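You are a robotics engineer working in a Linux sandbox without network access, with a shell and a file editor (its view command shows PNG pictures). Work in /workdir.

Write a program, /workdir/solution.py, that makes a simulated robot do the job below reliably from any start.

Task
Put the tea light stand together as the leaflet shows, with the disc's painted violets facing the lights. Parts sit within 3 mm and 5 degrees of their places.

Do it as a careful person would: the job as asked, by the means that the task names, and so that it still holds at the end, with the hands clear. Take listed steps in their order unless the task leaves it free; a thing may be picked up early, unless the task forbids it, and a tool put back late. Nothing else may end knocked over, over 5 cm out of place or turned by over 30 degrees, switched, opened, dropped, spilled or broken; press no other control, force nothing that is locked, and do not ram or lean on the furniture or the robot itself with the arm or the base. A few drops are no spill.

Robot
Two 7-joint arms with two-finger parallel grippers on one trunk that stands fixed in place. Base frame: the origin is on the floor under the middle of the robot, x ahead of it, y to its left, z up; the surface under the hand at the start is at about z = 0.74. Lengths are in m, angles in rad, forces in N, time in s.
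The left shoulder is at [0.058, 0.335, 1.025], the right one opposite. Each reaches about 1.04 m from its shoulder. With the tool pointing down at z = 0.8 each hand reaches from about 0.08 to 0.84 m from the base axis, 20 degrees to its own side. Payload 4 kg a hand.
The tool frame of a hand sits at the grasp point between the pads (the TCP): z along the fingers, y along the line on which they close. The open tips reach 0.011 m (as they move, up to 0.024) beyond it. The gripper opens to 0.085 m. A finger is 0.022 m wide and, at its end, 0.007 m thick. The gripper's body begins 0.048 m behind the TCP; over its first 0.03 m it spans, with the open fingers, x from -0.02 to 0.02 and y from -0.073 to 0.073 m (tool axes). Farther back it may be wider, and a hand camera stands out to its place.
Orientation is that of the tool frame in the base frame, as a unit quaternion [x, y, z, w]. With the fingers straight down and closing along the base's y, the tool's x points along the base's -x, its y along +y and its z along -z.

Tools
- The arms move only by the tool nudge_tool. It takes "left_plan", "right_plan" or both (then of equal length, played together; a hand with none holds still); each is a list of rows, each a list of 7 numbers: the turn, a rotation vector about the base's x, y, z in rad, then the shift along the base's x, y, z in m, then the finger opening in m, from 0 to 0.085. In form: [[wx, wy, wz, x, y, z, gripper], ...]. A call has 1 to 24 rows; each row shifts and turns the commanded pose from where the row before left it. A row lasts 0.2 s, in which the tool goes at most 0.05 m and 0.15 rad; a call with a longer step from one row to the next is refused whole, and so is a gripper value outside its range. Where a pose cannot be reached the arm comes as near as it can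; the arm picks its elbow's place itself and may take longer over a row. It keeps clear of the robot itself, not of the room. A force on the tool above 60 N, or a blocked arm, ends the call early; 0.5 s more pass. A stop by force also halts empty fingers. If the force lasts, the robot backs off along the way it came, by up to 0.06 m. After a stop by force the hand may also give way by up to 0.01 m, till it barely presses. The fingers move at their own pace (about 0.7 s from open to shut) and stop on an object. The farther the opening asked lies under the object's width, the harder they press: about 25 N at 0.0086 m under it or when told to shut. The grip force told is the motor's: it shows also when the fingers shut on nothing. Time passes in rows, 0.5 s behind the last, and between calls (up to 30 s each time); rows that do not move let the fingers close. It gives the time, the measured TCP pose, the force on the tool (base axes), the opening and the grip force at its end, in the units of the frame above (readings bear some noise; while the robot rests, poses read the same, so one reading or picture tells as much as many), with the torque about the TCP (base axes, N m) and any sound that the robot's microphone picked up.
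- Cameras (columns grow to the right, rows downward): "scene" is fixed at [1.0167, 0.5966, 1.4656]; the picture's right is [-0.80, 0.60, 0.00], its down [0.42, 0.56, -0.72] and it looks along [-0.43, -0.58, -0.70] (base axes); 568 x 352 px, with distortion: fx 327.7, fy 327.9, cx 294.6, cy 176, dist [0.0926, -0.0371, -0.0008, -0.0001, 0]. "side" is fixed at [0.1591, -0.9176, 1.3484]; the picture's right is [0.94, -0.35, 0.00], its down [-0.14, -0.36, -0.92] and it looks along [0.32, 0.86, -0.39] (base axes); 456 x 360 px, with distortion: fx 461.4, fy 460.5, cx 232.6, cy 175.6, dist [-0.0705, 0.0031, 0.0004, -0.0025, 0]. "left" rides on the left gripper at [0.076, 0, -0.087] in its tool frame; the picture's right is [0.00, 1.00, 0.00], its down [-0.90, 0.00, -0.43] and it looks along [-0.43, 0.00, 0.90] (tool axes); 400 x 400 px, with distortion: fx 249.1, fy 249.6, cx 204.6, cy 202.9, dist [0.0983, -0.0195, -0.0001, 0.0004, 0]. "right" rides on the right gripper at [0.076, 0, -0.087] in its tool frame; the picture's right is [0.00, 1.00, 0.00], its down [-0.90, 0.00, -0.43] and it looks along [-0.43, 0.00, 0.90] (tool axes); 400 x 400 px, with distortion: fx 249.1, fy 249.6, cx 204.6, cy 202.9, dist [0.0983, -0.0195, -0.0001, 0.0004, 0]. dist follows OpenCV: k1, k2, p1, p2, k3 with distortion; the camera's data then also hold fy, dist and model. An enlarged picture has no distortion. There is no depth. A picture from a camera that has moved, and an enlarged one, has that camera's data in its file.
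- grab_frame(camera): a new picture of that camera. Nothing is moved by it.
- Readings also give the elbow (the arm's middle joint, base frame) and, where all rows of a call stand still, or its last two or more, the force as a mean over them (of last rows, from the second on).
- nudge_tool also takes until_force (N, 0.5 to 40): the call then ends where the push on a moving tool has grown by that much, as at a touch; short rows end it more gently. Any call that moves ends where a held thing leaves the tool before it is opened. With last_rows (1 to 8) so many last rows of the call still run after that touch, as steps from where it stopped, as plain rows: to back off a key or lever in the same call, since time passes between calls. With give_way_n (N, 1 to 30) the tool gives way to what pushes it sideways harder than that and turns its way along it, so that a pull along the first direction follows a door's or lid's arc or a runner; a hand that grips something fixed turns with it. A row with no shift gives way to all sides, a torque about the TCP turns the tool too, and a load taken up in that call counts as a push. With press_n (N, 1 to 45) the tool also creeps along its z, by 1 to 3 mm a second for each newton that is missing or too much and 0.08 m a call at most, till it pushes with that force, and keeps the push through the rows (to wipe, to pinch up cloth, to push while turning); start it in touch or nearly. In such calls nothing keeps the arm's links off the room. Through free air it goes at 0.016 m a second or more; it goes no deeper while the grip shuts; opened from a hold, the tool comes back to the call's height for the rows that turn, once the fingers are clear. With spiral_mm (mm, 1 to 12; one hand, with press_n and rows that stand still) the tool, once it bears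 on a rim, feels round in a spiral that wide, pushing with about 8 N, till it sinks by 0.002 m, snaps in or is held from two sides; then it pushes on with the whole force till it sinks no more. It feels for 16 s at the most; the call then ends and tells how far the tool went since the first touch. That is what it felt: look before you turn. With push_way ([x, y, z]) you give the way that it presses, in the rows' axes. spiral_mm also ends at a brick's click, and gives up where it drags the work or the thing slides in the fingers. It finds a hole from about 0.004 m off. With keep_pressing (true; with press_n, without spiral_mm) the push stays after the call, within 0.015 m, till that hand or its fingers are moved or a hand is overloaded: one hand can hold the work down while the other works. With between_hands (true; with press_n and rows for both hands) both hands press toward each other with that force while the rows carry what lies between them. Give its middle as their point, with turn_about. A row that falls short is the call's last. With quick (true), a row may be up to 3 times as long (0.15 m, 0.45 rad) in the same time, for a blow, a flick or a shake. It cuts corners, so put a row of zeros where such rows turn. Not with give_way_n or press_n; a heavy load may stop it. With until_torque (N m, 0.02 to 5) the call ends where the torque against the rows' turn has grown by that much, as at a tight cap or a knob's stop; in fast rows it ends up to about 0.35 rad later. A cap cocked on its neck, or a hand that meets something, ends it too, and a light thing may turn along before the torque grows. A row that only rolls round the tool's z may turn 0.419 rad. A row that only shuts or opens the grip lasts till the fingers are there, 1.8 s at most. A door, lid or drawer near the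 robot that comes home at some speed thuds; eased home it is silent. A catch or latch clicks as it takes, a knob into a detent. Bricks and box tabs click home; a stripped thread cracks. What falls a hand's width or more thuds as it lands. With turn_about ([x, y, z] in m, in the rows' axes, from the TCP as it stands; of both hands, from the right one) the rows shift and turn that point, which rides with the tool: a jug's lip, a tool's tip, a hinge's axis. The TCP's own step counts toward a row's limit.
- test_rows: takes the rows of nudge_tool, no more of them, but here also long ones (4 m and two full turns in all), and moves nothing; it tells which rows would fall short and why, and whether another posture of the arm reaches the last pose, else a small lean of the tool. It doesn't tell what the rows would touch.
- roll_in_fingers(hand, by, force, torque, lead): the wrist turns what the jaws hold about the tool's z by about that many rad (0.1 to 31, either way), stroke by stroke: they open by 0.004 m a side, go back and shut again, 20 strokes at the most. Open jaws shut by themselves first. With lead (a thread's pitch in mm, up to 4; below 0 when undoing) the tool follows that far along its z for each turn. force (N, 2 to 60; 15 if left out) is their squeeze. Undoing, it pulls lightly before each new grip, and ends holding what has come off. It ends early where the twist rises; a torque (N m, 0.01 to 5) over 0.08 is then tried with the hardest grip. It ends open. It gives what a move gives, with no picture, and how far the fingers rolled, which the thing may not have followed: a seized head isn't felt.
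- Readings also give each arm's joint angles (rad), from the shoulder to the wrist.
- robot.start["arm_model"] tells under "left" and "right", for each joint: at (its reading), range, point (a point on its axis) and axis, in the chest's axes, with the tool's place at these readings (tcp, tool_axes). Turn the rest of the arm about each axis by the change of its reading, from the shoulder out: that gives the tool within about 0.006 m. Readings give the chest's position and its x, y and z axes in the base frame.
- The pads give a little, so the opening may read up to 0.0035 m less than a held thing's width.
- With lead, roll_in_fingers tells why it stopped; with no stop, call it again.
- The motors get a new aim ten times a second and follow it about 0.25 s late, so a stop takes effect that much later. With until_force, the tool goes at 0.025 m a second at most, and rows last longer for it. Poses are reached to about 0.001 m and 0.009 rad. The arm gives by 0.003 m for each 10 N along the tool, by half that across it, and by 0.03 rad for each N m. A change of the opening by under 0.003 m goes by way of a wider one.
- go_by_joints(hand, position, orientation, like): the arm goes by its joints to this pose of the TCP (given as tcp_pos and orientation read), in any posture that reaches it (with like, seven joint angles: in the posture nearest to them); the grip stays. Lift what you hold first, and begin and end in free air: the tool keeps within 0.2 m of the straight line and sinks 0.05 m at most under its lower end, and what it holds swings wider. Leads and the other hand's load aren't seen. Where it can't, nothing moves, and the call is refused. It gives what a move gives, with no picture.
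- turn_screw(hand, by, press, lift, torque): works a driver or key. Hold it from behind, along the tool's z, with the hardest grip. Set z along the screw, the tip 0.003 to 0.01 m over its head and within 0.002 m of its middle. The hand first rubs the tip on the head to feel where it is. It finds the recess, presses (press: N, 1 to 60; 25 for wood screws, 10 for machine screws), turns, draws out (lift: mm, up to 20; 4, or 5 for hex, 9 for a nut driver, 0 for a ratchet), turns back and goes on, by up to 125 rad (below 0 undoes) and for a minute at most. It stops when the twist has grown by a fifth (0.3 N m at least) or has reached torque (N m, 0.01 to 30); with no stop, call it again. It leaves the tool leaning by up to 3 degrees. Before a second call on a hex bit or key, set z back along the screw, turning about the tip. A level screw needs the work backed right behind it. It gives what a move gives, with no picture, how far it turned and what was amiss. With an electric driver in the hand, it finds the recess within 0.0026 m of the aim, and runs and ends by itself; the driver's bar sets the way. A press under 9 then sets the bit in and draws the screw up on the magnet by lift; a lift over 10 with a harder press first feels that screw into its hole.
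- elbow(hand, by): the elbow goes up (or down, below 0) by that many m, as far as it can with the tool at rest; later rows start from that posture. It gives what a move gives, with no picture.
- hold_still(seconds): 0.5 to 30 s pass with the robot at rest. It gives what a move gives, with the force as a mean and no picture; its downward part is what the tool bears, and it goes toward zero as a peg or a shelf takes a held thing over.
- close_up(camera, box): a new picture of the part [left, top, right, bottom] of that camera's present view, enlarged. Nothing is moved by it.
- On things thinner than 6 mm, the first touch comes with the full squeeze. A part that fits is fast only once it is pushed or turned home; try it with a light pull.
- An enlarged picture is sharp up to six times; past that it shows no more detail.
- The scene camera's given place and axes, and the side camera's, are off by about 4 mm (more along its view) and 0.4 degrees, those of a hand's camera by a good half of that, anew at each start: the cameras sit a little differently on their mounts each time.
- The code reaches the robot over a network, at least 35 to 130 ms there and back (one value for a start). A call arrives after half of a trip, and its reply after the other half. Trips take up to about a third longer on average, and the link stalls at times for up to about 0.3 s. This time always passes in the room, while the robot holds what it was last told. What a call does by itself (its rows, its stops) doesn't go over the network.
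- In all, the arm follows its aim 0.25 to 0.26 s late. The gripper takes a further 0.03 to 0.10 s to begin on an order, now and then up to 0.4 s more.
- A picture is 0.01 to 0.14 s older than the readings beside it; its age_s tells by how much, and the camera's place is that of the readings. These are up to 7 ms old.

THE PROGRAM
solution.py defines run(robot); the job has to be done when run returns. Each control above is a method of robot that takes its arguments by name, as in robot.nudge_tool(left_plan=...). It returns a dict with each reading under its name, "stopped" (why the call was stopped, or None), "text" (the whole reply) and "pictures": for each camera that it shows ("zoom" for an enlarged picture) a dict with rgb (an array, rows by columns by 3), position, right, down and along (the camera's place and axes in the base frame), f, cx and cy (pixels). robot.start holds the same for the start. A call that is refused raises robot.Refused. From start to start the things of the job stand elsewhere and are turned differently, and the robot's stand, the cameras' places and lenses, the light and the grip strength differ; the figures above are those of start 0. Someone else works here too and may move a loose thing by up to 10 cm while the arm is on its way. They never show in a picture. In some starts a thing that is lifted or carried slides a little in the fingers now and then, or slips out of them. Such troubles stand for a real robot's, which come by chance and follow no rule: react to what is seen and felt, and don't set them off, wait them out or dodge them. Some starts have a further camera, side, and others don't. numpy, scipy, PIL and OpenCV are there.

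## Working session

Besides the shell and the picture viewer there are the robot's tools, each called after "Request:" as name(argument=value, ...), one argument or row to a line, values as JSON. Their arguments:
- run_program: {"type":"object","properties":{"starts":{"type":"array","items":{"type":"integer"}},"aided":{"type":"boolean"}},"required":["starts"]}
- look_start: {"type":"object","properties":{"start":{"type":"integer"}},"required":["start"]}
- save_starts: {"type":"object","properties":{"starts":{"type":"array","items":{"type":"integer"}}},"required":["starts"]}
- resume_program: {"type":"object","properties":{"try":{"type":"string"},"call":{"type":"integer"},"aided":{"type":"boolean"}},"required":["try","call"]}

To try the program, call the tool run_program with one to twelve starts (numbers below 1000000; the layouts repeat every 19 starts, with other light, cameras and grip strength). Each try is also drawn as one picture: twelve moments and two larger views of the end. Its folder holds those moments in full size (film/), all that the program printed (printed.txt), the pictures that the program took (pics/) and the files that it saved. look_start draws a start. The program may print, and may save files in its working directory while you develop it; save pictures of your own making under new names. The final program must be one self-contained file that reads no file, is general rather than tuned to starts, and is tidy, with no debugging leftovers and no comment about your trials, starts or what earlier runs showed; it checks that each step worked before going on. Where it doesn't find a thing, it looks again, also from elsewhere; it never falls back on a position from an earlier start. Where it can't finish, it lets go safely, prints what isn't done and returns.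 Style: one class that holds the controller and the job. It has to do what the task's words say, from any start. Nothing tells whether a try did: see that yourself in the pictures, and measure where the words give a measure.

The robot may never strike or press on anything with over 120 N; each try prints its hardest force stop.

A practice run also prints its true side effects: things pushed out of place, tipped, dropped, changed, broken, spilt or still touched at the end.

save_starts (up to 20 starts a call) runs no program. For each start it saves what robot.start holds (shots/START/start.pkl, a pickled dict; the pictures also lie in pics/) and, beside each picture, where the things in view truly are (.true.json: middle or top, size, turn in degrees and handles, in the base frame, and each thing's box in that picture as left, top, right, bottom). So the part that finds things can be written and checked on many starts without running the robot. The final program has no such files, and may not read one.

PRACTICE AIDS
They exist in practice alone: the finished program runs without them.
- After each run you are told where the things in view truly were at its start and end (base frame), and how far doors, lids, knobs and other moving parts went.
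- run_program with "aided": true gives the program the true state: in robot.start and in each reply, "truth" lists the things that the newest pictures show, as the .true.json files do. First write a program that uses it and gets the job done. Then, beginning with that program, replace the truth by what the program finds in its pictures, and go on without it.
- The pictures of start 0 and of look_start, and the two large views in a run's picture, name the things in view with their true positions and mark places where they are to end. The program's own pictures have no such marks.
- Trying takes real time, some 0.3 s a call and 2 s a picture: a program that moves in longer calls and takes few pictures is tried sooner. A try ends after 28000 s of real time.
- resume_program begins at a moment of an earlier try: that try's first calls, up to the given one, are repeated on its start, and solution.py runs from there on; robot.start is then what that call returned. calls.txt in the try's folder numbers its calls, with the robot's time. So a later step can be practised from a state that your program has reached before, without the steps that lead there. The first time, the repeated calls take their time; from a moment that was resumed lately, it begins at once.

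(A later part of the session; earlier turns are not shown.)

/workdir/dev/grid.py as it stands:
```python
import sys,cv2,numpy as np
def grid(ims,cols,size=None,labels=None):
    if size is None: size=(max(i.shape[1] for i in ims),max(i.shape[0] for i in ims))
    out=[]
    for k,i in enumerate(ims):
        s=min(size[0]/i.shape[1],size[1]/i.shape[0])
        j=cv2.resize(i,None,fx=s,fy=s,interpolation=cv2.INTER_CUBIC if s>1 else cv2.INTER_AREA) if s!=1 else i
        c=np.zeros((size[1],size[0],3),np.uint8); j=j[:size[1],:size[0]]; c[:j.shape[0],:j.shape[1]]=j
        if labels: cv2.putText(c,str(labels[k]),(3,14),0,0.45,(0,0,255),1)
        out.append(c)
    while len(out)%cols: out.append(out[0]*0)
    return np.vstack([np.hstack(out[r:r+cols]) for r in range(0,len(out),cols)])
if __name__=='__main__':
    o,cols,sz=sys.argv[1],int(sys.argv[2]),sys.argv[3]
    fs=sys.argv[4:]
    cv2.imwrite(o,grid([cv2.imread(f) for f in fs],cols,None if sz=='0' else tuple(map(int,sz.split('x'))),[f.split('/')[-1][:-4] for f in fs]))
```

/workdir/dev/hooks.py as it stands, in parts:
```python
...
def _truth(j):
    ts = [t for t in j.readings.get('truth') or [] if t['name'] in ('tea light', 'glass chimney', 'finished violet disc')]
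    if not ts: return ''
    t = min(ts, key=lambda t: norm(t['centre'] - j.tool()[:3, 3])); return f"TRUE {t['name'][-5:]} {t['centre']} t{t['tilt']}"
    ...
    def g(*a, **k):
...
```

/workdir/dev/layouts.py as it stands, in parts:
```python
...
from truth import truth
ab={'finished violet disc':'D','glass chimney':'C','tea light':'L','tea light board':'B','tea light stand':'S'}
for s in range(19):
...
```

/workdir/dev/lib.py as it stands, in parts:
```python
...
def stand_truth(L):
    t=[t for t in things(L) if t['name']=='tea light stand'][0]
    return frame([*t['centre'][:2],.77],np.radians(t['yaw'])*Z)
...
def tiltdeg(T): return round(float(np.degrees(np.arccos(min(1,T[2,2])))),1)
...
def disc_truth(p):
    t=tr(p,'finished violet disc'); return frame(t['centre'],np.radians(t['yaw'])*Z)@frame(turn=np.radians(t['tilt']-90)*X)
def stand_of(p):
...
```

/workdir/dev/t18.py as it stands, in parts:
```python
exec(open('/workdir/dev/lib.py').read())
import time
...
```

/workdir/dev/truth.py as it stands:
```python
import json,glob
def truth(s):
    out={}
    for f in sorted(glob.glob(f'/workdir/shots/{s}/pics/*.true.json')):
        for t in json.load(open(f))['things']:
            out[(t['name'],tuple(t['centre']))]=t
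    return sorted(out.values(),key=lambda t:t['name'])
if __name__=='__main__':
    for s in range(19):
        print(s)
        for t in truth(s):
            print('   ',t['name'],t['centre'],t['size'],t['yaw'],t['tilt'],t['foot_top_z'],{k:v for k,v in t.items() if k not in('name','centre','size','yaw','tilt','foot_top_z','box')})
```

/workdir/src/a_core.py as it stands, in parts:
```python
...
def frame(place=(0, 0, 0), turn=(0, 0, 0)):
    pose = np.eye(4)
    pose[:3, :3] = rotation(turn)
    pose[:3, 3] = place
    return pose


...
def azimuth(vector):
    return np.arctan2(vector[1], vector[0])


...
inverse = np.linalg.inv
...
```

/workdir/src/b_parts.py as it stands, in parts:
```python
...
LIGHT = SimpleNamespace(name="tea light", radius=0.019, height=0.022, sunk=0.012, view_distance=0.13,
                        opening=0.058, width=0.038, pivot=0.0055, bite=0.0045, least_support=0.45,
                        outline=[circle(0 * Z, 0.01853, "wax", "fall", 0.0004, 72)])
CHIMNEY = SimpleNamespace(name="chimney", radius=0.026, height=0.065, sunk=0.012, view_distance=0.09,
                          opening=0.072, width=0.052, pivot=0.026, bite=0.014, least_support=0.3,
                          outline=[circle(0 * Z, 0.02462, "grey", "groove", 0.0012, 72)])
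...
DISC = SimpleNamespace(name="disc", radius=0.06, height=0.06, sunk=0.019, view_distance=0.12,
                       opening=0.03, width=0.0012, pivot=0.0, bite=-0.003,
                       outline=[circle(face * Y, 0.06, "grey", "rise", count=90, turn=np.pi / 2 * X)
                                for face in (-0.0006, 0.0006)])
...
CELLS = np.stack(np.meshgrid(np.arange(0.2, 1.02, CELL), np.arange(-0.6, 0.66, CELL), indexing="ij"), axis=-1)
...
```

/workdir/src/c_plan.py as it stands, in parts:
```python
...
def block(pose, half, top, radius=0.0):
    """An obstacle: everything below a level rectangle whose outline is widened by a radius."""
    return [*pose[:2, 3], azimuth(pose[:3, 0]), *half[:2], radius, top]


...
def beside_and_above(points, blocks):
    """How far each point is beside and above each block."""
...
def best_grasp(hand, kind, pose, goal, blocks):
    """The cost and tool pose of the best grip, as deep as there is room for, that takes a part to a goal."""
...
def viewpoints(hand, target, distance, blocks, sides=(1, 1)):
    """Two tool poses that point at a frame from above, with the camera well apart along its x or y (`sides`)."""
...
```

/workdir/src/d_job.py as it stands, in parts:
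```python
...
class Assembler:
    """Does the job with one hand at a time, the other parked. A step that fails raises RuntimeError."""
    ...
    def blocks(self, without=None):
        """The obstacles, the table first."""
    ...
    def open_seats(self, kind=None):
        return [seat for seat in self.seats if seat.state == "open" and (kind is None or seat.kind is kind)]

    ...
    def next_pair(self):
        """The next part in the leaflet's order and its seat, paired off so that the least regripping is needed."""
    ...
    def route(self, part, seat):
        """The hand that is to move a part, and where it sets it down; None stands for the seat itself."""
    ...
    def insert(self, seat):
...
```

```bash
cd /workdir && cat > dev/t19.py <<'E'
exec(open('/workdir/dev/lib.py').read())
from truth import truth
import time
class R: start={}
for s in range(19):
    T=truth(s); g=lambda n:[t for t in T if t['name']==n]
    j=Assembler(R); t=g('tea light stand')[0]; j.stand=frame([*t['centre'][:2],.77],np.radians(t['yaw'])*Z)
    t=g('finished violet disc')[0]; D=frame(t['centre'],np.radians(t['yaw'])*Z)@frame(turn=.05*X); j.holder=D
    j.loose=[SimpleNamespace(kind=DISC,pose=D)]
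    b=np.array(g('tea light board')[0]['centre'])
    j.leaflet=SimpleNamespace(pose=frame([b[0]+.135,b[1]+.2,.74]),half_width=.22)
    for kind,n in((LIGHT,'tea light'),(CHIMNEY,'glass chimney')):
        for t in g(n):
            d=(t['centre']-b)*[1,1,0]; d=d*(np.abs(d)==np.abs(d).max())
            j.loose.append(SimpleNamespace(kind=kind,pose=frame(t['centre'],azimuth(d)*Z)@frame(turn=np.radians(t['tilt'])*Y)@frame(kind.height/2*Z)))
    B=np.vstack([j.blocks()[1:],block(frame(b),(.085,.09),.75)])
    j.room=np.minimum(beside_and_above(np.insert(CELLS,2,0,axis=-1),B)[0].min(-1),np.maximum(CELLS[...,0]-(b[0]-.33),0))
    o=[]; t0=time.time()
    try:
        while j.open_seats():
            p,seat=j.next_pair(); h,spot=j.route(p,seat); j.hand=h
            goal=j.stand@seat.pose if spot is None else spot
            c,G=best_grasp(h,p.kind,p.pose,goal,j.blocks(p))
            sides=(0,1) if p.kind is DISC else (1,1)
            v=viewpoints(h,p.pose,p.kind.view_distance,j.blocks(),sides)
            ih=inverse(G)@p.pose
            txt=f"{p.kind.name[0]}:{h[0]} c{c:.1f} p{180-tiltdeg(ih):.0f} v{180-min(map(tiltdeg,v)):.0f}"
            if spot is None:
                viewpoints(h,j.stand,.16,j.blocks())
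                seat.state='done'; j.loose=[q for q in j.loose if q is not p]
                v=viewpoints(h,goal,p.kind.view_distance,j.blocks(),sides); txt+=f"/{180-min(map(tiltdeg,v)):.0f}"
            else: p.pose=spot; txt+=f' VIA{spot[:2,3]}'
            o.append(txt)
    except RuntimeError as e: o.append(repr(e))
    print(s,' | '.join(o),round(time.time()-t0,1))
E
python3 dev/t19.py
```

```text
0 d:l c0.2 p0 v11/9 | t:l c2.1 p0 v0/0 | t:r c3.0 p18 v17/9 | c:l c0.4 p0 v0/0 | c:r c1.2 p18 v17/17 0.6
1 d:l c0.1 p0 v11/0 | t:l c2.1 p0 v0/0 | t:r c2.0 p0 v0/0 | c:r c0.3 p0 v0/0 | c:r c0.4 p0 v0/0 0.6
2 d:l c0.2 p0 v11/0 | t:r c2.3 p0 v0/9 | t:r c3.5 p18 v29/9 | c:r c0.6 p0 v0/9 | c:r c0.7 p9 v16/9 0.6
3 d:l c0.1 p0 v12/9 | t:r c2.1 p0 v0/0 | t:l c2.6 p0 v20/0 | c:l c0.4 p0 v0/0 | c:r c0.4 p0 v0/0 0.7
4 d:l c0.2 p0 v12/0 | t:r c2.5 p0 v0/9 | t:r c3.6 p18 v29/17 | c:l c0.3 p0 v0/0 | c:l c0.8 p9 v9/0 0.7
5 d:l c0.2 p0 v12/0 | t:r c1.9 pnan v0/0 | t:r c2.1 pnan v0/0 | c:r c0.3 pnan v0/0 | c:r c0.3 p0 v0/0 0.6
6 d:l c0.6 p9 v3/0 | t:r c2.2 p0 v9/9 | t:r c3.0 p9 v9/0 | c:r c0.3 p0 v0/0 | c:l c0.4 p0 v0/0 0.7
7 d:l c0.1 p0 v12/0 | t:l c2.3 p0 v16/0 | t:r c2.1 p0 v0/0 | c:r c0.7 p9 v3/0 | c:l c0.6 pnan v15/0 0.6
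8 d:l c0.2 p0 v11/0 | t:l c2.1 p0 v0/0 | t:r c2.1 pnan v0/0 | c:r c0.3 p0 v0/0 | c:l c0.4 p0 v0/0 0.7
9 d:l c0.1 p0 v3/0 | t:l c2.1 p0 v0/0 | t:r c2.0 p0 v0/0 | c:r c0.4 p0 v0/0 | c:l c0.3 p0 v0/0 0.6
10 d:l c0.2 p0 v11/0 | t:l c2.4 p0 v21/0 | t:l c2.6 p9 v21/0 | c:l c1.2 p9 v17/0 | c:r c1.7 p9 v20/9 0.6
11 d:l c0.1 p0 v3/0 | t:l c2.1 p0 v0/0 | t:r c2.0 pnan v0/0 | c:r c0.3 p0 v0/0 | c:r c0.5 p0 v0/9 0.7
12 d:l c0.1 p0 v11/0 | t:l c2.1 p0 v0/0 | t:r c2.1 p0 v0/0 | c:r c0.5 p0 v11/0 | c:r c1.8 p18 v17/17 0.7
13 d:l c0.1 p0 v12/0 | t:l c2.0 p0 v0/0 | t:r c6.7 p28 v26/9 | c:l c0.3 p0 v0/0 | c:l c0.3 p0 v0/0 0.7
14 d:l c0.1 p0 v12/0 | t:l c2.1 p0 v0/0 | t:r c2.5 p0 v0/9 | c:l c0.3 p0 v0/0 | c:l c0.4 p0 v0/0 0.7
15 d:l c0.3 p0 v12/9 | t:l c2.2 p0 v0/0 | t:r c4.3 p18 v0/17 | c:l c0.4 p0 v0/0 | c:r c1.7 p9 v0/17 0.8
16 d:l c0.2 p0 v3/0 | t:r c2.1 p0 v0/0 | t:l c2.7 p0 v0/9 | c:l c0.4 p0 v0/0 | c:l c1.0 p9 v9/9 0.7
17 d:l c0.2 p0 v11/0 | t:l c2.1 p0 v0/0 | t:r c2.1 pnan v0/0 | c:l c0.4 p0 v0/0 | c:r c0.8 p9 v0/0 0.6
18 d:l c0.1 p0 v12/0 | t:r c2.1 p0 v0/0 | t:l c2.9 p9 v29/0 | c:l c0.3 p0 v0/0 | c:l c0.6 p0 v0/0 0.7<string>:25: RuntimeWarning: invalid value encountered in arccos
```

Request:
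run_program(
  starts=[5,9,1,2],
  aided=true,
)

```text
start 5: the program ran to its end; ended at 302 s after 210 calls; force stops 0; side effects: none; picture: runs/014_start5/film.png
truly, at the start (base frame, m): tea light stand middle [0.452, 0.158, 0.755], turned -35.0 degrees; finished violet disc middle [0.604, 0.35, 0.81], turned -89.0 degrees; tea light middle [0.508, -0.23, 0.751], turned -116.0 degrees; glass chimney middle [0.488, -0.045, 0.772], turned 76.0 degrees; tea light middle [0.684, -0.144, 0.76], turned 26.0 degrees; glass chimney middle [0.598, -0.233, 0.772], turned 74.0 degrees; violet disc holder middle [0.606, 0.35, 0.756], turned -89.0 degrees; tea light board middle [0.617, -0.085, 0.744], turned -89.0 degrees; tea light leaflet middle [0.849, 0.202, 0.873], turned -81.0 degrees
truly, at the end (base frame, m): tea light stand middle [0.452, 0.158, 0.755], turned -35.0 degrees; finished violet disc middle [0.473, 0.192, 0.811], turned -35.0 degrees; tea light middle [0.486, 0.109, 0.769], turned -76.0 degrees; glass chimney middle [0.486, 0.108, 0.79], turned 93.0 degrees; tea light middle [0.395, 0.174, 0.769], turned 70.0 degrees; glass chimney middle [0.394, 0.174, 0.79], turned 118.0 degrees; brush box middle [0.57, -0.623, 0.75], turned 1.0 degrees; red tub middle [0.546, -0.697, 0.758], turned -87.0 degrees; violet disc holder middle [0.606, 0.35, 0.756], turned -89.0 degrees
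The stand is assembled.

start 9: the program ran to its end; ended at 470 s after 327 calls; force stops 0; side effects: none; picture: runs/014_start9/film.png
truly, at the start (base frame, m): tea light stand middle [0.57, 0.037, 0.755], turned -75.0 degrees; finished violet disc middle [0.55, 0.253, 0.81], turned -72.0 degrees; tea light middle [0.483, -0.248, 0.76], turned 106.0 degrees; glass chimney middle [0.471, -0.324, 0.772], turned -118.0 degrees; tea light middle [0.365, -0.066, 0.751], turned -34.0 degrees; glass chimney middle [0.395, -0.179, 0.772], turned -99.0 degrees; tea light board middle [0.563, -0.2, 0.744], turned -90.0 degrees; violet disc holder middle [0.552, 0.254, 0.756], turned -72.0 degrees
truly, at the end (base frame, m): tea light stand middle [0.57, 0.037, 0.755], turned -74.0 degrees; finished violet disc middle [0.608, 0.048, 0.811], turned -74.0 degrees; tea light middle [0.535, 0.086, 0.769], turned 81.0 degrees; glass chimney middle [0.535, 0.085, 0.79], turned -72.0 degrees; tea light middle [0.566, -0.022, 0.769], turned -15.0 degrees; glass chimney middle [0.566, -0.021, 0.79], turned 22.0 degrees; brush box middle [0.52, -0.723, 0.75], turned 1.0 degrees; red tub middle [0.496, -0.796, 0.758], turned -87.0 degrees
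Looking again: no hand can get at the tea light.
Looking again: the chimney isn't where it was.
Looking again: the chimney isn't where it was.
The stand is assembled.

start 1: the program ran to its end; ended at 408 s after 278 calls; force stops 0; side effects: none; picture: runs/014_start1/film.png
truly, at the start (base frame, m): tea light stand middle [0.465, 0.069, 0.755], turned 174.0 degrees; finished violet disc middle [0.596, 0.298, 0.81], turned -108.0 degrees; tea light middle [0.573, -0.199, 0.76], turned -139.0 degrees; glass chimney middle [0.415, -0.085, 0.772], turned 74.0 degrees; tea light middle [0.668, 0.136, 0.751], turned -102.0 degrees; glass chimney middle [0.588, -0.31, 0.772], turned -149.0 degrees; tea light board middle [0.613, -0.15, 0.744], turned -90.0 degrees; violet disc holder middle [0.599, 0.298, 0.756], turned -108.0 degrees
truly, at the end (base frame, m): tea light stand middle [0.465, 0.068, 0.755], turned 174.0 degrees; finished violet disc middle [0.463, 0.029, 0.811], turned 174.0 degrees; tea light middle [0.412, 0.095, 0.769], turned -98.0 degrees; glass chimney middle [0.524, 0.082, 0.79], turned 81.0 degrees; tea light middle [0.523, 0.082, 0.769], turned -132.0 degrees; glass chimney middle [0.412, 0.093, 0.79], turned -99.0 degrees; brush box middle [0.57, -0.673, 0.75], turned 1.0 degrees; red tub middle [0.546, -0.746, 0.758], turned -87.0 degrees; violet disc holder middle [0.597, 0.298, 0.756], turned -108.0 degrees
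Looking again: the stand isn't where it was.
The stand is assembled.

start 2: the program ran to its end; ended at 404 s after 276 calls; force stops 0; side effects: none; picture: runs/014_start2/film.png
truly, at the start (base frame, m): tea light stand middle [0.512, 0.199, 0.755], turned -50.0 degrees; finished violet disc middle [0.571, 0.412, 0.81], turned -87.0 degrees; tea light middle [0.472, 0.026, 0.758], turned 19.0 degrees; glass chimney middle [0.618, -0.155, 0.778], turned -75.0 degrees; tea light middle [0.579, -0.232, 0.751], turned 36.0 degrees; glass chimney middle [0.402, -0.018, 0.772], turned -35.0 degrees; tea light board middle [0.563, -0.05, 0.744], turned -90.0 degrees; violet disc holder middle [0.574, 0.412, 0.756], turned -87.0 degrees; tea light leaflet middle [0.794, 0.144, 0.873], turned -90.0 degrees
truly, at the end (base frame, m): tea light stand middle [0.511, 0.199, 0.755], turned -50.0 degrees; finished violet disc middle [0.541, 0.225, 0.811], turned -50.0 degrees; tea light middle [0.46, 0.23, 0.769], turned 177.0 degrees; glass chimney middle [0.46, 0.229, 0.79], turned 18.0 degrees; tea light middle [0.532, 0.144, 0.769], turned 64.0 degrees; glass chimney middle [0.531, 0.143, 0.79], turned -16.0 degrees; red tub middle [0.496, -0.646, 0.758], turned -87.0 degrees; brush box middle [0.52, -0.573, 0.75], turned 1.0 degrees; violet disc holder middle [0.575, 0.412, 0.756], turned -86.0 degrees
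Looking again: the chimney isn't where it was.
The stand is assembled.
```

```bash
cd /workdir; grep -v travel runs/014_start5/trace.txt | cut -c1-270 | head -90
```

```text
  15.7 #  0 r  survey 
  22.7 #  8 r    fit_mount (v v) -> (<[ 0.3 -0.3 -0.6] y-0.1 t[-0.1  0.1]> 0.9732) 0.1s
  36.6 # 18 l    fit_mount (v v) -> (<[ 0.5 -1.1  2.1] y0.2 t[0.1 0.1]> 0.9643) 0.0s
  38.5 # 20 l    fit_stand (v v v) <[428.6 125.6 770. ] y145.2 t[0. 0.]> 0.0050 -> (<[428.7 125.9 770.1] y145.3 t[-0.  0.]> [0.11, 0.87, 0.61]) 0.1s
  38.5 # 20 l    fit_stand (v v v) <[451.4 158.4 770. ] y-34.8 t[0. 0.]> 0.0050 -> (<[451.3 158.7 770.3] y-34.6 t[0. 0.]> [0.14, 0.87, 0.88]) 0.1s
  38.5 # 20 l    find_disc (v v v v v v) 0.7400 arr(410, 630) -> <[603.3 351.3 809.9] y90.5 t[ 0.1 -2.5]> 1.9s
  38.5 # 20 l    find_rounds (v v v v v v) tea light 0.7400 arr(410, 630) -> ((<[ 507.9 -230.6  762.1] y0.3 t[-3.2 -1.7]> 0.8472) (<[ 680.1 -143.6  777.1] y0.0 t[0.2 2.3]> 0.8420)) 1.1s
  38.5 # 20 l    loose_rounds  (v v v v v v) tea light arr(410, 630) -> (<[ 507.9 -230.6  762.1] y0.3 t[-3.2 -1.7]> <[ 680.1 -143.6  777.1] y0.0 t[0.2 2.3]>) 1.1s
  38.5 # 20 l    find_rounds (v v v v v v) chimney 0.7400 arr(410, 630) -> ((<[ 598.1 -234.5  804.4] y0.0 t[-0.6 -1.7]> 0.8993) (<[486.9 -45.6 808.9] y0.1 t[-0.7  1.4]> 0.7685) (<[478.2  98.4 798.3] y-0.5 t[-12.9   8.2]> 0.4549)) 1.1s
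  38.5 # 20 l    loose_rounds  (v v v v v v) chimney arr(410, 630) -> (<[ 598.1 -234.5  804.4] y0.0 t[-0.6 -1.7]> <[486.9 -45.6 808.9] y0.1 t[-0.7  1.4]>) 1.1s
  38.5 # 20 l  fetch 
  38.5 # 20 l    next_pair  -> (disc<[603.3 351.3 809.9] y90.5 t[ 0.1 -2.5]> disc<[ 0. 40. 41.] y0.0 t[0. 0.]>) 0.0s
  38.5 # 20 l    route  disc<[603.3 351.3 809.9] y90.5 t[ 0.1 -2.5]> disc<[ 0. 40. 41.] y0.0 t[0. 0.]> -> (left None) 0.0s
  52.0 # 22 l    fit_stand (v v) <[451.3 158.7 770.3] y-34.6 t[0. 0.]> 0.0080 -> (<[451.8 158.1 771.8] y-34.8 t[0. 0.]> [0.71, 0.74]) 0.3s
  59.9 # 24 l    measure_disc (v v) <[603.3 351.3 809.9] y90.5 t[ 0.1 -2.5]> -> <[603.6 350.1 810.6] y-88.8 t[ 0.1 -2.5]> 0.0s
  59.9 # 24 l    take_hold  disc <[603.6 350.1 810.6] y-88.8 t[ 0.1 -2.5]> <[602.4 350.  838. ] y-88.8 t[ 0.1 -2.5]>
  67.7 # 24 l      creep  (<[600.1 350.  889.9] y-88.8 t[ 0.1 -2.5]> <[602.4 350.  838. ] y-88.8 t[ 0.1 -2.5]>) 0.0050 4 -> False <[602.7 349.9 837.2] y-89.1 t[-0.  -2.4]> w 0.0303 F [0.3, 0.4, 0.0] in  TRUE  disc [0.604, 0.35, 0.81] t93
  69.0 # 24 l      grip  0.0000 -> None <[602.5 350.1 837.2] y-89.0 t[ 0.5 -2.6]> w 0.0012 F [0.4, 0.4, 0.8] in  TRUE  disc [0.604, 0.35, 0.81] t93
  69.0 # 24 l    take_hold -> None <[602.5 350.1 837.2] y-89.0 t[ 0.5 -2.6]> w 0.0012 F [0.4, 0.4, 0.8] in <[-0.  -0.  27.4] y-0.0 t[0. 0.]> TRUE  disc [0.604, 0.35, 0.81] t93
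  70.6 # 24 l  deliver 
  70.6 # 26 l    measure_load  -> None <[600.8 350.5 867.1] y-89.1 t[ 0.5 -2.6]> w 0.0012 F [1.3, 0.5, 0.1] in <[ 0.2 -0.  26.3] y-0.0 t[0. 0.]> TRUE  disc [0.603, 0.35, 0.84] t93
  70.6 # 26 l    insert  disc<[ 0. 40. 41.] y0.0 t[0. 0.]>
  70.6 # 26 l      hover  <[474.6 190.9 812.8] y-34.8 t[0. 0.]>
  74.1 # 28 l        measure_load  -> None <[475.3 191.4 883.8] y-34.7 t[ 0.  -0.3]> w 0.0012 F [-0.1, 0.3, -1.2] in <[ 0.1 -0.  26.2] y-0.0 t[0. 0.]> TRUE  disc [0.476, 0.191, 0.857] t90
  74.1 # 28 l      hover -> <[474.6 190.9 812.8] y-34.8 t[0. 0.]> <[475.3 191.4 883.8] y-34.7 t[ 0.  -0.3]> w 0.0012 F [-0.1, 0.3, -1.2] in <[ 0.1 -0.  26.2] y-0.0 t[0. 0.]> TRUE  disc [0.476, 0.191, 0.857] t90
  74.1 # 29 l      fit_stand (v) <[451.8 158.1 771.8] y-34.8 t[0. 0.]> 0.0050 -> (<[452.  158.4 771.8] y-34.8 t[ 0. -0.]> [0.91]) 0.2s
  78.3 # 29 l      creep  (<[474.6 191.2 878. ] y-34.8 t[ 0. -0.]> <[474.6 191.2 872. ] y-34.8 t[ 0. -0.]> <[474.6 191.2 866. ] y-34.8 t[ 0. -0.]> <[474.6 191.2 862. ] y-34.8 t[ 0. -0.]>) 0.0040 4 -> False <[474.9 191.5 862.9] y-34.7 t[0.2 0.1]> w 0.0012 F [0.3, -0.3, 0
  83.4 # 29 l      creep  (<[474.6 191.2 834. ] y-34.8 t[ 0. -0.]>) 0.0012 4 -> True <[474.1 190.8 838. ] y-34.7 t[-0.3 -0.1]> w 0.0012 F [-0.2, -0.1, 0.0] in <[ 0.1 -0.  26.2] y-0.0 t[0. 0.]> TRUE  disc [0.475, 0.19, 0.811] t90
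  83.4 # 29 l      lower  <[474.7 191.1 812.8] y-34.8 t[ 0. -0.]> -> -0.0010 <[474.1 190.8 838. ] y-34.7 t[-0.3 -0.1]> w 0.0012 F [-0.2, -0.1, 0.0] in <[ 0.1 -0.  26.2] y-0.0 t[0. 0.]> TRUE  disc [0.475, 0.19, 0.811] t90
  83.4 # 29 l      let_go  <[474.7 191.1 812.8] y-34.8 t[ 0. -0.]>
  85.8 # 29 l        hold_plumb  <[474.7 191.1 812.8] y-34.8 t[ 0. -0.]> 0.8385 -> None <[474.6 191.4 838.1] y-34.7 t[0.  0.1]> w 0.0012 F [0.4, -0.4, -1.3] in <[ 0.1 -0.  26.2] y-0.0 t[0. 0.]> TRUE  disc [0.476, 0.191, 0.811] t90
  86.9 # 29 l        grip  0.0300 -> None <[474.6 191.4 838.1] y-34.7 t[0.  0.1]> w 0.0299 F [0.5, -0.3, -0.2] in  TRUE  disc [0.475, 0.191, 0.811] t90
  88.7 # 29 l      let_go -> None <[474.5 191.5 909.1] y-34.7 t[0.  0.1]> w 0.0299 F [-0.2, 0.5, -0.2] in  TRUE  disc [0.475, 0.191, 0.811] t90
  88.7 # 29 l  check  disc<[ 0. 40. 41.] y0.0 t[0. 0.]>
  97.4 # 33 l    fit_stand (v v) <[451.8 158.1 771.8] y-34.8 t[0. 0.]> 0.0080 -> (<[451.8 158.3 771.2] y-34.8 t[-0.  0.]> [0.69, 0.89]) 0.3s
  97.4 # 33 l    measure_disc (v v) <[474.6 190.9 812.8] y-34.8 t[0. 0.]> -> <[475.  191.5 811.3] y-35.1 t[-0.  0.]> 0.0s
  97.4 # 33 l  fetch 
  97.4 # 33 l    next_pair  -> (tea light<[ 680.1 -143.6  777.1] y0.0 t[0.2 2.3]> tea light<[-56. -20.  10.] y0.0 t[0. 0.]>) 0.1s
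  97.4 # 33 l    route  tea light<[ 680.1 -143.6  777.1] y0.0 t[0.2 2.3]> tea light<[-56. -20.  10.] y0.0 t[0. 0.]> -> (right None) 0.0s
 110.2 # 35 r    fit_stand (v v) <[451.8 158.3 771.2] y-34.8 t[-0.  0.]> 0.0080 -> (<[452.7 156.9 770.6] y-34.9 t[-0. -0.]> [0.97, 0.99]) 0.3s
 118.4 # 37 r    measure_round (v v) tea light <[ 680.1 -143.6  777.1] y0.0 t[0.2 2.3]> -> <[ 684.2 -145.2  772.5] y0.0 t[-0. -0.]> 0.1s
 118.4 # 37 r    take_hold  tea light <[ 684.2 -145.2  772.5] y0.0 t[-0. -0.]> <[ 684.2 -145.2  785.3] y23.8 t[-0. -0.]>
 125.1 # 38 r      creep  (<[ 684.2 -145.2  803.1] y23.8 t[-0. -0.]> <[ 684.2 -145.2  785.3] y23.8 t[-0. -0.]>) 0.0050 4 -> False <[ 684.1 -145.3  785.7] y24.2 t[-0.   0.1]> w 0.0578 F [0.1, 0.8, -0.2] in  TRUE light [0.684, -0.144, 0.76] t0
 126.5 # 39 r      grip  0.0000 -> None <[ 685.2 -146.   785.9] y24.0 t[-0.  0.]> w 0.038 F [0.3, 0.3, 0.9] in  TRUE light [0.685, -0.145, 0.76] t0
 126.5 # 39 r    take_hold -> None <[ 685.2 -146.   785.9] y24.0 t[-0.  0.]> w 0.038 F [0.3, 0.3, 0.9] in <[ 0.   0.  12.8] y23.8 t[0. 0.]> TRUE light [0.685, -0.145, 0.76] t0
 128.0 # 39 r  deliver 
 128.0 # 40 r    fit_held_round v tea light <[ 685.  -145.7  815.4] y23.9 t[ 0. -0.]> <[ 685.  -145.7  802.6] y0.1 t[ 0. -0.]> -> (<[ 685.4 -145.6  801.6] y0.1 t[ 0. -0.]> 1.0000) 0.0s
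 128.0 # 40 r    measure_load  -> None <[ 685.  -145.7  815.4] y23.9 t[ 0. -0.]> w 0.038 F [0.7, 0.2, 0.3] in <[ 0.4  0.1 13.8] y23.8 t[ 0. -0.]> TRUE light [0.685, -0.145, 0.789] t0
 128.0 # 40 r    insert  tea light<[-56. -20.  10.] y0.0 t[0. 0.]>
 128.0 # 40 r      hover  <[395.4 172.6 780.6] y-34.9 t[-0. -0.]>
 132.1 # 41 r        fit_held_round v tea light <[395.  173.1 833.6] y68.2 t[ 0.2 -0. ]> <[395.2 173.5 819.8] y44.4 t[ 0.2 -0. ]> -> (<[395.2 173.5 819.9] y44.4 t[0.2 0. ]> 1.0000) 0.0s
 132.1 # 41 r        measure_load  -> None <[395.  173.1 833.6] y68.2 t[ 0.2 -0. ]> w 0.038 F [1.2, 0.5, -0.3] in <[ 0.5  0.  13.7] y23.8 t[ 0. -0.]> TRUE light [0.395, 0.174, 0.808] t0
 132.1 # 41 r      hover -> <[395.4 172.6 780.6] y44.1 t[-0. -0.]> <[395.  173.1 833.6] y68.2 t[ 0.2 -0. ]> w 0.038 F [1.2, 0.5, -0.3] in <[ 0.5  0.  13.7] y23.8 t[ 0. -0.]> TRUE light [0.395, 0.174, 0.808] t0
 132.1 # 42 r      fit_stand (v) <[452.7 156.9 770.6] y-34.9 t[-0. -0.]> 0.0050 -> (<[452.5 156.7 770.6] y-35.0 t[-0. -0.]> [0.9]) 0.2s
 136.1 # 42 r      creep  (<[395.1 172.1 826.3] y67.9 t[-0. -0.]> <[395.1 172.1 820.3] y67.9 t[-0. -0.]> <[395.1 172.1 814.3] y67.9 t[-0. -0.]> <[395.1 172.1 810.3] y67.9 t[-0. -0.]>) 0.0040 4 -> False <[394.8 172.3 811.1] y67.9 t[ 0.1 -0.1]> w 0.038 F [0.1, 1.1, -0.3] 
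 140.3 # 42 r      creep  (<[395.1 172.1 789.3] y67.9 t[-0. -0.]>) 0.0012 4 -> True <[395.5 172.6 794.9] y67.7 t[ 0.2 -0. ]> w 0.038 F [0.5, 0.2, -0.2] in <[ 0.5  0.  13.7] y23.8 t[ 0. -0.]> TRUE light [0.395, 0.173, 0.769] t0
 140.3 # 42 r      lower  <[395.3 172.5 780.6] y44.1 t[-0. -0.]> -> 0.0005 <[395.5 172.6 794.9] y67.7 t[ 0.2 -0. ]> w 0.038 F [0.5, 0.2, -0.2] in <[ 0.5  0.  13.7] y23.8 t[ 0. -0.]> TRUE light [0.395, 0.173, 0.769] t0
 140.3 # 42 r      let_go  <[395.3 172.5 780.6] y44.1 t[-0. -0.]>
 142.4 # 42 r        grip  0.0500 -> None <[395.5 172.6 794.9] y67.7 t[ 0.2 -0. ]> w 0.0503 F [0.8, 0.3, -0.3] in  TRUE light [0.395, 0.173, 0.769] t0
 143.8 # 42 r      let_go -> None <[395.1 172.  827.8] y67.7 t[ 0.2 -0. ]> w 0.0503 F [0.1, 0.7, 0.2] in  TRUE light [0.395, 0.173, 0.769] t0
 143.8 # 42 r  check  tea light<[-56. -20.  10.] y0.0 t[0. 0.]>
 152.7 # 46 r    fit_stand (v v) <[452.7 156.9 770.6] y-34.9 t[-0. -0.]> 0.0080 -> (<[452.6 157.  771. ] y-35.0 t[-0. -0.]> [0.88, 0.86]) 0.3s
 152.7 # 46 r    measure_round (v v) tea light <[395.4 172.6 780.6] y-34.9 t[-0. -0.]> -> <[395.5 172.9 781.1] y0.0 t[-0. -0.]> 0.1s
 152.7 # 46 r  fetch 
 152.7 # 46 r    next_pair  -> (tea light<[ 507.9 -230.6  762.1] y0.3 t[-3.2 -1.7]> tea light<[ 56. -20.  10.] y0.0 t[0. 0.]>) 0.0s
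 152.7 # 46 r    route  tea light<[ 507.9 -230.6  762.1] y0.3 t[-3.2 -1.7]> tea light<[ 56. -20.  10.] y0.0 t[0. 0.]> -> (right None) 0.0s
 161.3 # 48 r    measure_round (v v) tea light <[ 507.9 -230.6  762.1] y0.3 t[-3.2 -1.7]> -> <[ 508.8 -230.5  762.9] y-0.0 t[-0. -0.]> 0.0s
 161.3 # 48 r    take_hold  tea light <[ 508.8 -230.5  762.9] y-0.0 t[-0. -0.]> <[ 508.8 -230.5  775.7] y8.5 t[-0. -0.]>
 168.6 # 49 r      creep  (<[ 508.8 -230.5  793.5] y8.5 t[-0. -0.]> <[ 508.8 -230.5  775.7] y8.5 t[-0. -0.]>) 0.0050 4 -> False <[ 507.6 -229.7  775.3] y8.8 t[0.1 0.3]> w 0.0584 F [-0.6, -0.2, -0.5] in  TRUE light [0.508, -0.23, 0.751] t0
 170.0 # 50 r      grip  0.0000 -> None <[ 507.5 -229.6  775. ] y8.9 t[0.1 0.3]> w 0.0377 F [-0.3, 0.6, 0.0] in  TRUE light [0.508, -0.229, 0.751] t0
 170.0 # 50 r    take_hold -> None <[ 507.5 -229.6  775. ] y8.9 t[0.1 0.3]> w 0.0377 F [-0.3, 0.6, 0.0] in <[-0.   0.  12.8] y8.5 t[0. 0.]> TRUE light [0.508, -0.229, 0.751] t0
 171.6 # 50 r  deliver 
 171.6 # 51 r    fit_held_round v tea light <[ 507.7 -229.7  805.7] y8.9 t[0.1 0.2]> <[ 507.7 -229.7  792.9] y0.3 t[0.1 0.2]> -> (<[ 508.7 -229.6  793.8] y0.3 t[0.1 0.3]> 1.0000) 0.0s
 171.6 # 51 r    measure_load  -> None <[ 507.7 -229.7  805.7] y8.9 t[0.1 0.2]> w 0.0377 F [0.2, -0.7, -0.2] in <[ 1.   0.  11.9] y8.5 t[-0. -0.]> TRUE light [0.508, -0.229, 0.782] t0
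 171.6 # 51 r    insert  tea light<[ 56. -20.  10.] y0.0 t[0. 0.]>
 171.6 # 51 r      hover  <[487.  108.5 781. ] y-35.0 t[-0. -0.]>
 176.0 # 52 r        fit_held_round v tea light <[484.5 107.7 832.9] y49.2 t[-0.4 -0.1]> <[485.3 108.4 821. ] y40.6 t[-0.4 -0.1]> -> (<[485.3 108.4 821.1] y40.6 t[-0.4 -0.1]> 1.0000) 0.0s
 176.0 # 52 r        measure_load  -> None <[484.5 107.7 832.9] y49.2 t[-0.4 -0.1]> w 0.0377 F [0.2, 0.2, 0.4] in <[ 1.1  0.  11.8] y8.5 t[-0. -0.]> TRUE light [0.485, 0.109, 0.809] t0
 176.0 # 52 r      hover -> <[487.  108.5 781. ] y40.8 t[-0. -0.]> <[484.5 107.7 832.9] y49.2 t[-0.4 -0.1]> w 0.0377 F [0.2, 0.2, 0.4] in <[ 1.1  0.  11.8] y8.5 t[-0. -0.]> TRUE light [0.485, 0.109, 0.809] t0
 176.0 # 53 r      fit_stand (v) <[452.6 157.  771. ] y-35.0 t[-0. -0.]> 0.0050 -> (<[452.6 157.  771. ] y-34.9 t[-0. -0.]> [0.96]) 0.2s
 180.4 # 53 r      creep  (<[486.3 107.7 824.8] y49.4 t[0. 0.]> <[486.3 107.7 818.8] y49.4 t[0. 0.]> <[486.3 107.7 812.8] y49.4 t[0. 0.]> <[486.3 107.7 808.8] y49.4 t[0. 0.]>) 0.0040 4 -> False <[486.3 107.6 808.8] y49.6 t[0.1 0.1]> w 0.0377 F [-0.3, -0.5, 0.6] in <[ 1.
 184.3 # 53 r      creep  (<[486.3 107.7 787.8] y49.4 t[0. 0.]>) 0.0012 4 -> True <[485.9 107.4 793.2] y49.1 t[-0.  0.]> w 0.0377 F [-0.4, 0.0, 0.8] in <[ 1.1  0.  11.8] y8.5 t[-0. -0.]> TRUE light [0.486, 0.109, 0.769] t0
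 184.3 # 53 r      lower  <[487.  108.5 781. ] y40.9 t[-0. -0.]> -> 0.0004 <[485.9 107.4 793.2] y49.1 t[-0.  0.]> w 0.0377 F [-0.4, 0.0, 0.8] in <[ 1.1  0.  11.8] y8.5 t[-0. -0.]> TRUE light [0.486, 0.109, 0.769] t0
 184.3 # 53 r      let_go  <[487.  108.5 781. ] y40.9 t[-0. -0.]>
 186.4 # 53 r        grip  0.0500 -> None <[486.8 107.8 793.7] y49.1 t[-0.  0.]> w 0.0504 F [0.5, 0.3, 0.3] in  TRUE light [0.487, 0.109, 0.769] t0
 187.8 # 53 r      let_go -> None <[486.1 107.5 825.4] y49.1 t[-0.  0.]> w 0.0504 F [1.1, -0.3, 0.1] in  TRUE light [0.487, 0.109, 0.769] t0
 187.8 # 53 r  check  tea light<[ 56. -20.  10.] y0.0 t[0. 0.]>
 197.1 # 57 r    fit_stand (v v) <[452.6 157.  771. ] y-35.0 t[-0. -0.]> 0.0080 -> (<[452.8 157.  770.8] y-35.0 t[-0. -0.]> [0.8, 0.8]) 0.3s
 197.1 # 57 r    measure_round (v v) tea light <[487.  108.5 781. ] y-35.0 t[-0. -0.]> -> <[487.1 108.4 780.6] y-0.0 t[-0. -0.]> 0.1s
 197.1 # 57 r  fetch 
```

```bash
cd /workdir && for s in 9 1 2; do echo == $s; grep -v travel runs/014_start$s/trace.txt | grep -B4 '!!' | cut -c1-330; done
```

```text
== 9
 146.8 # 44 l    fit_stand (v v) <[570.1  36.9 770.1] y-74.4 t[-0.  0.]> 0.0080 -> (<[569.8  36.8 770.6] y-74.5 t[-0.  0.]> [0.8, 0.87]) 0.3s
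 146.8 # 44 l    measure_round (v v) tea light <[565.9 -22.4 780.1] y-74.4 t[-0.  0.]> -> <[566.3 -22.6 780.4] y-0.0 t[-0.  0.]> 0.1s
 146.8 # 44 l  fetch 
 146.8 # 44 l    next_pair  -> (tea light<[ 482.6 -248.7  771.2] y-0.0 t[-0.9  1.5]> tea light<[-56. -20.  10.] y0.0 t[0. 0.]>) 0.1s
 146.8 # 44 l    !! fetch RuntimeError('no hand can get at the tea light')
--
 283.4 # 84 r  fetch 
 283.4 # 84 r    next_pair  -> (chimney<[546.5 -18.4 824.3] y-0.0 t[ 0.4 13. ]> chimney<[ 56. -20.  53.] y0.0 t[0. 0.]>) 0.0s
 283.4 # 84 r    route  chimney<[546.5 -18.4 824.3] y-0.0 t[ 0.4 13. ]> chimney<[ 56. -20.  53.] y0.0 t[0. 0.]> -> (right None) 0.0s
 290.9 # 86 r    measure_round (v v) chimney <[546.5 -18.4 824.3] y-0.0 t[ 0.4 13. ]> -> None 0.1s
 290.9 # 86 r    !! fetch RuntimeError("the chimney isn't where it was")
--
 317.7 #102 l    next_pair  -> (chimney<[ 532.4 -520.4  813.3] y-0.2 t[56.7 -0.4]> chimney<[ 56. -20.  53.] y0.0 t[0. 0.]>) 0.0s
 317.7 #102 l    route  chimney<[ 532.4 -520.4  813.3] y-0.2 t[56.7 -0.4]> chimney<[ 56. -20.  53.] y0.0 t[0. 0.]> -> (right None) 0.0s
 335.6 #104 r    fit_stand (v v) <[568.3  36.7 772.1] y-74.4 t[-0. -0.]> 0.0080 -> (<[568.8  37.  770.6] y-74.6 t[-0. -0.]> [0.72, 0.67]) 0.3s
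 345.8 #106 r    measure_round (v v) chimney <[ 532.4 -520.4  813.3] y-0.2 t[56.7 -0.4]> -> None 0.1s
 345.8 #106 r    !! fetch RuntimeError("the chimney isn't where it was")
== 1
 325.9 # 85 l      grip  0.0300 -> None <[459.2  29.  839. ] y-6.6 t[ 0.1 -0.1]> w 0.03 F [1.1, -0.4, 1.2] in  TRUE  disc [0.46, 0.025, 0.811] t86
 327.8 # 85 l    let_go -> None <[459.8  29.  909.4] y-6.6 t[ 0.1 -0.3]> w 0.03 F [0.6, -0.1, 0.4] in  TRUE  disc [0.46, 0.025, 0.811] t86
 327.8 # 85 l  check  disc<[ 0. 40. 41.] y0.0 t[0. 0.]>
 336.9 # 89 l    fit_stand (v v) <[465.1  67.8 769.6] y173.7 t[ 0. -0.]> 0.0080 -> (<[465.2  67.8 769.8] y173.8 t[ 0. -0.]> [0.33, 1.0]) 0.3s
 336.9 # 89 l    !! check RuntimeError("the stand isn't where it was")
== 2
 275.1 # 74 l    next_pair  -> (chimney<[ 648.9 -360.9  823.6] y-2.5 t[54.9 -0.2]> chimney<[-56. -20.  53.] y0.0 t[0. 0.]>) 0.0s
 275.1 # 74 l    route  chimney<[ 648.9 -360.9  823.6] y-2.5 t[54.9 -0.2]> chimney<[-56. -20.  53.] y0.0 t[0. 0.]> -> (right None) 0.0s
 288.6 # 76 r    fit_stand (v v) <[510.7 200.3 770.4] y-50.2 t[-0. -0.]> 0.0080 -> (<[512.2 198.8 772.9] y-50.1 t[-0. -0.]> [0.5, 0.57]) 0.2s
 297.0 # 78 r    measure_round (v v) chimney <[ 648.9 -360.9  823.6] y-2.5 t[54.9 -0.2]> -> None 0.1s
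 297.0 # 78 r    !! fetch RuntimeError("the chimney isn't where it was")
```

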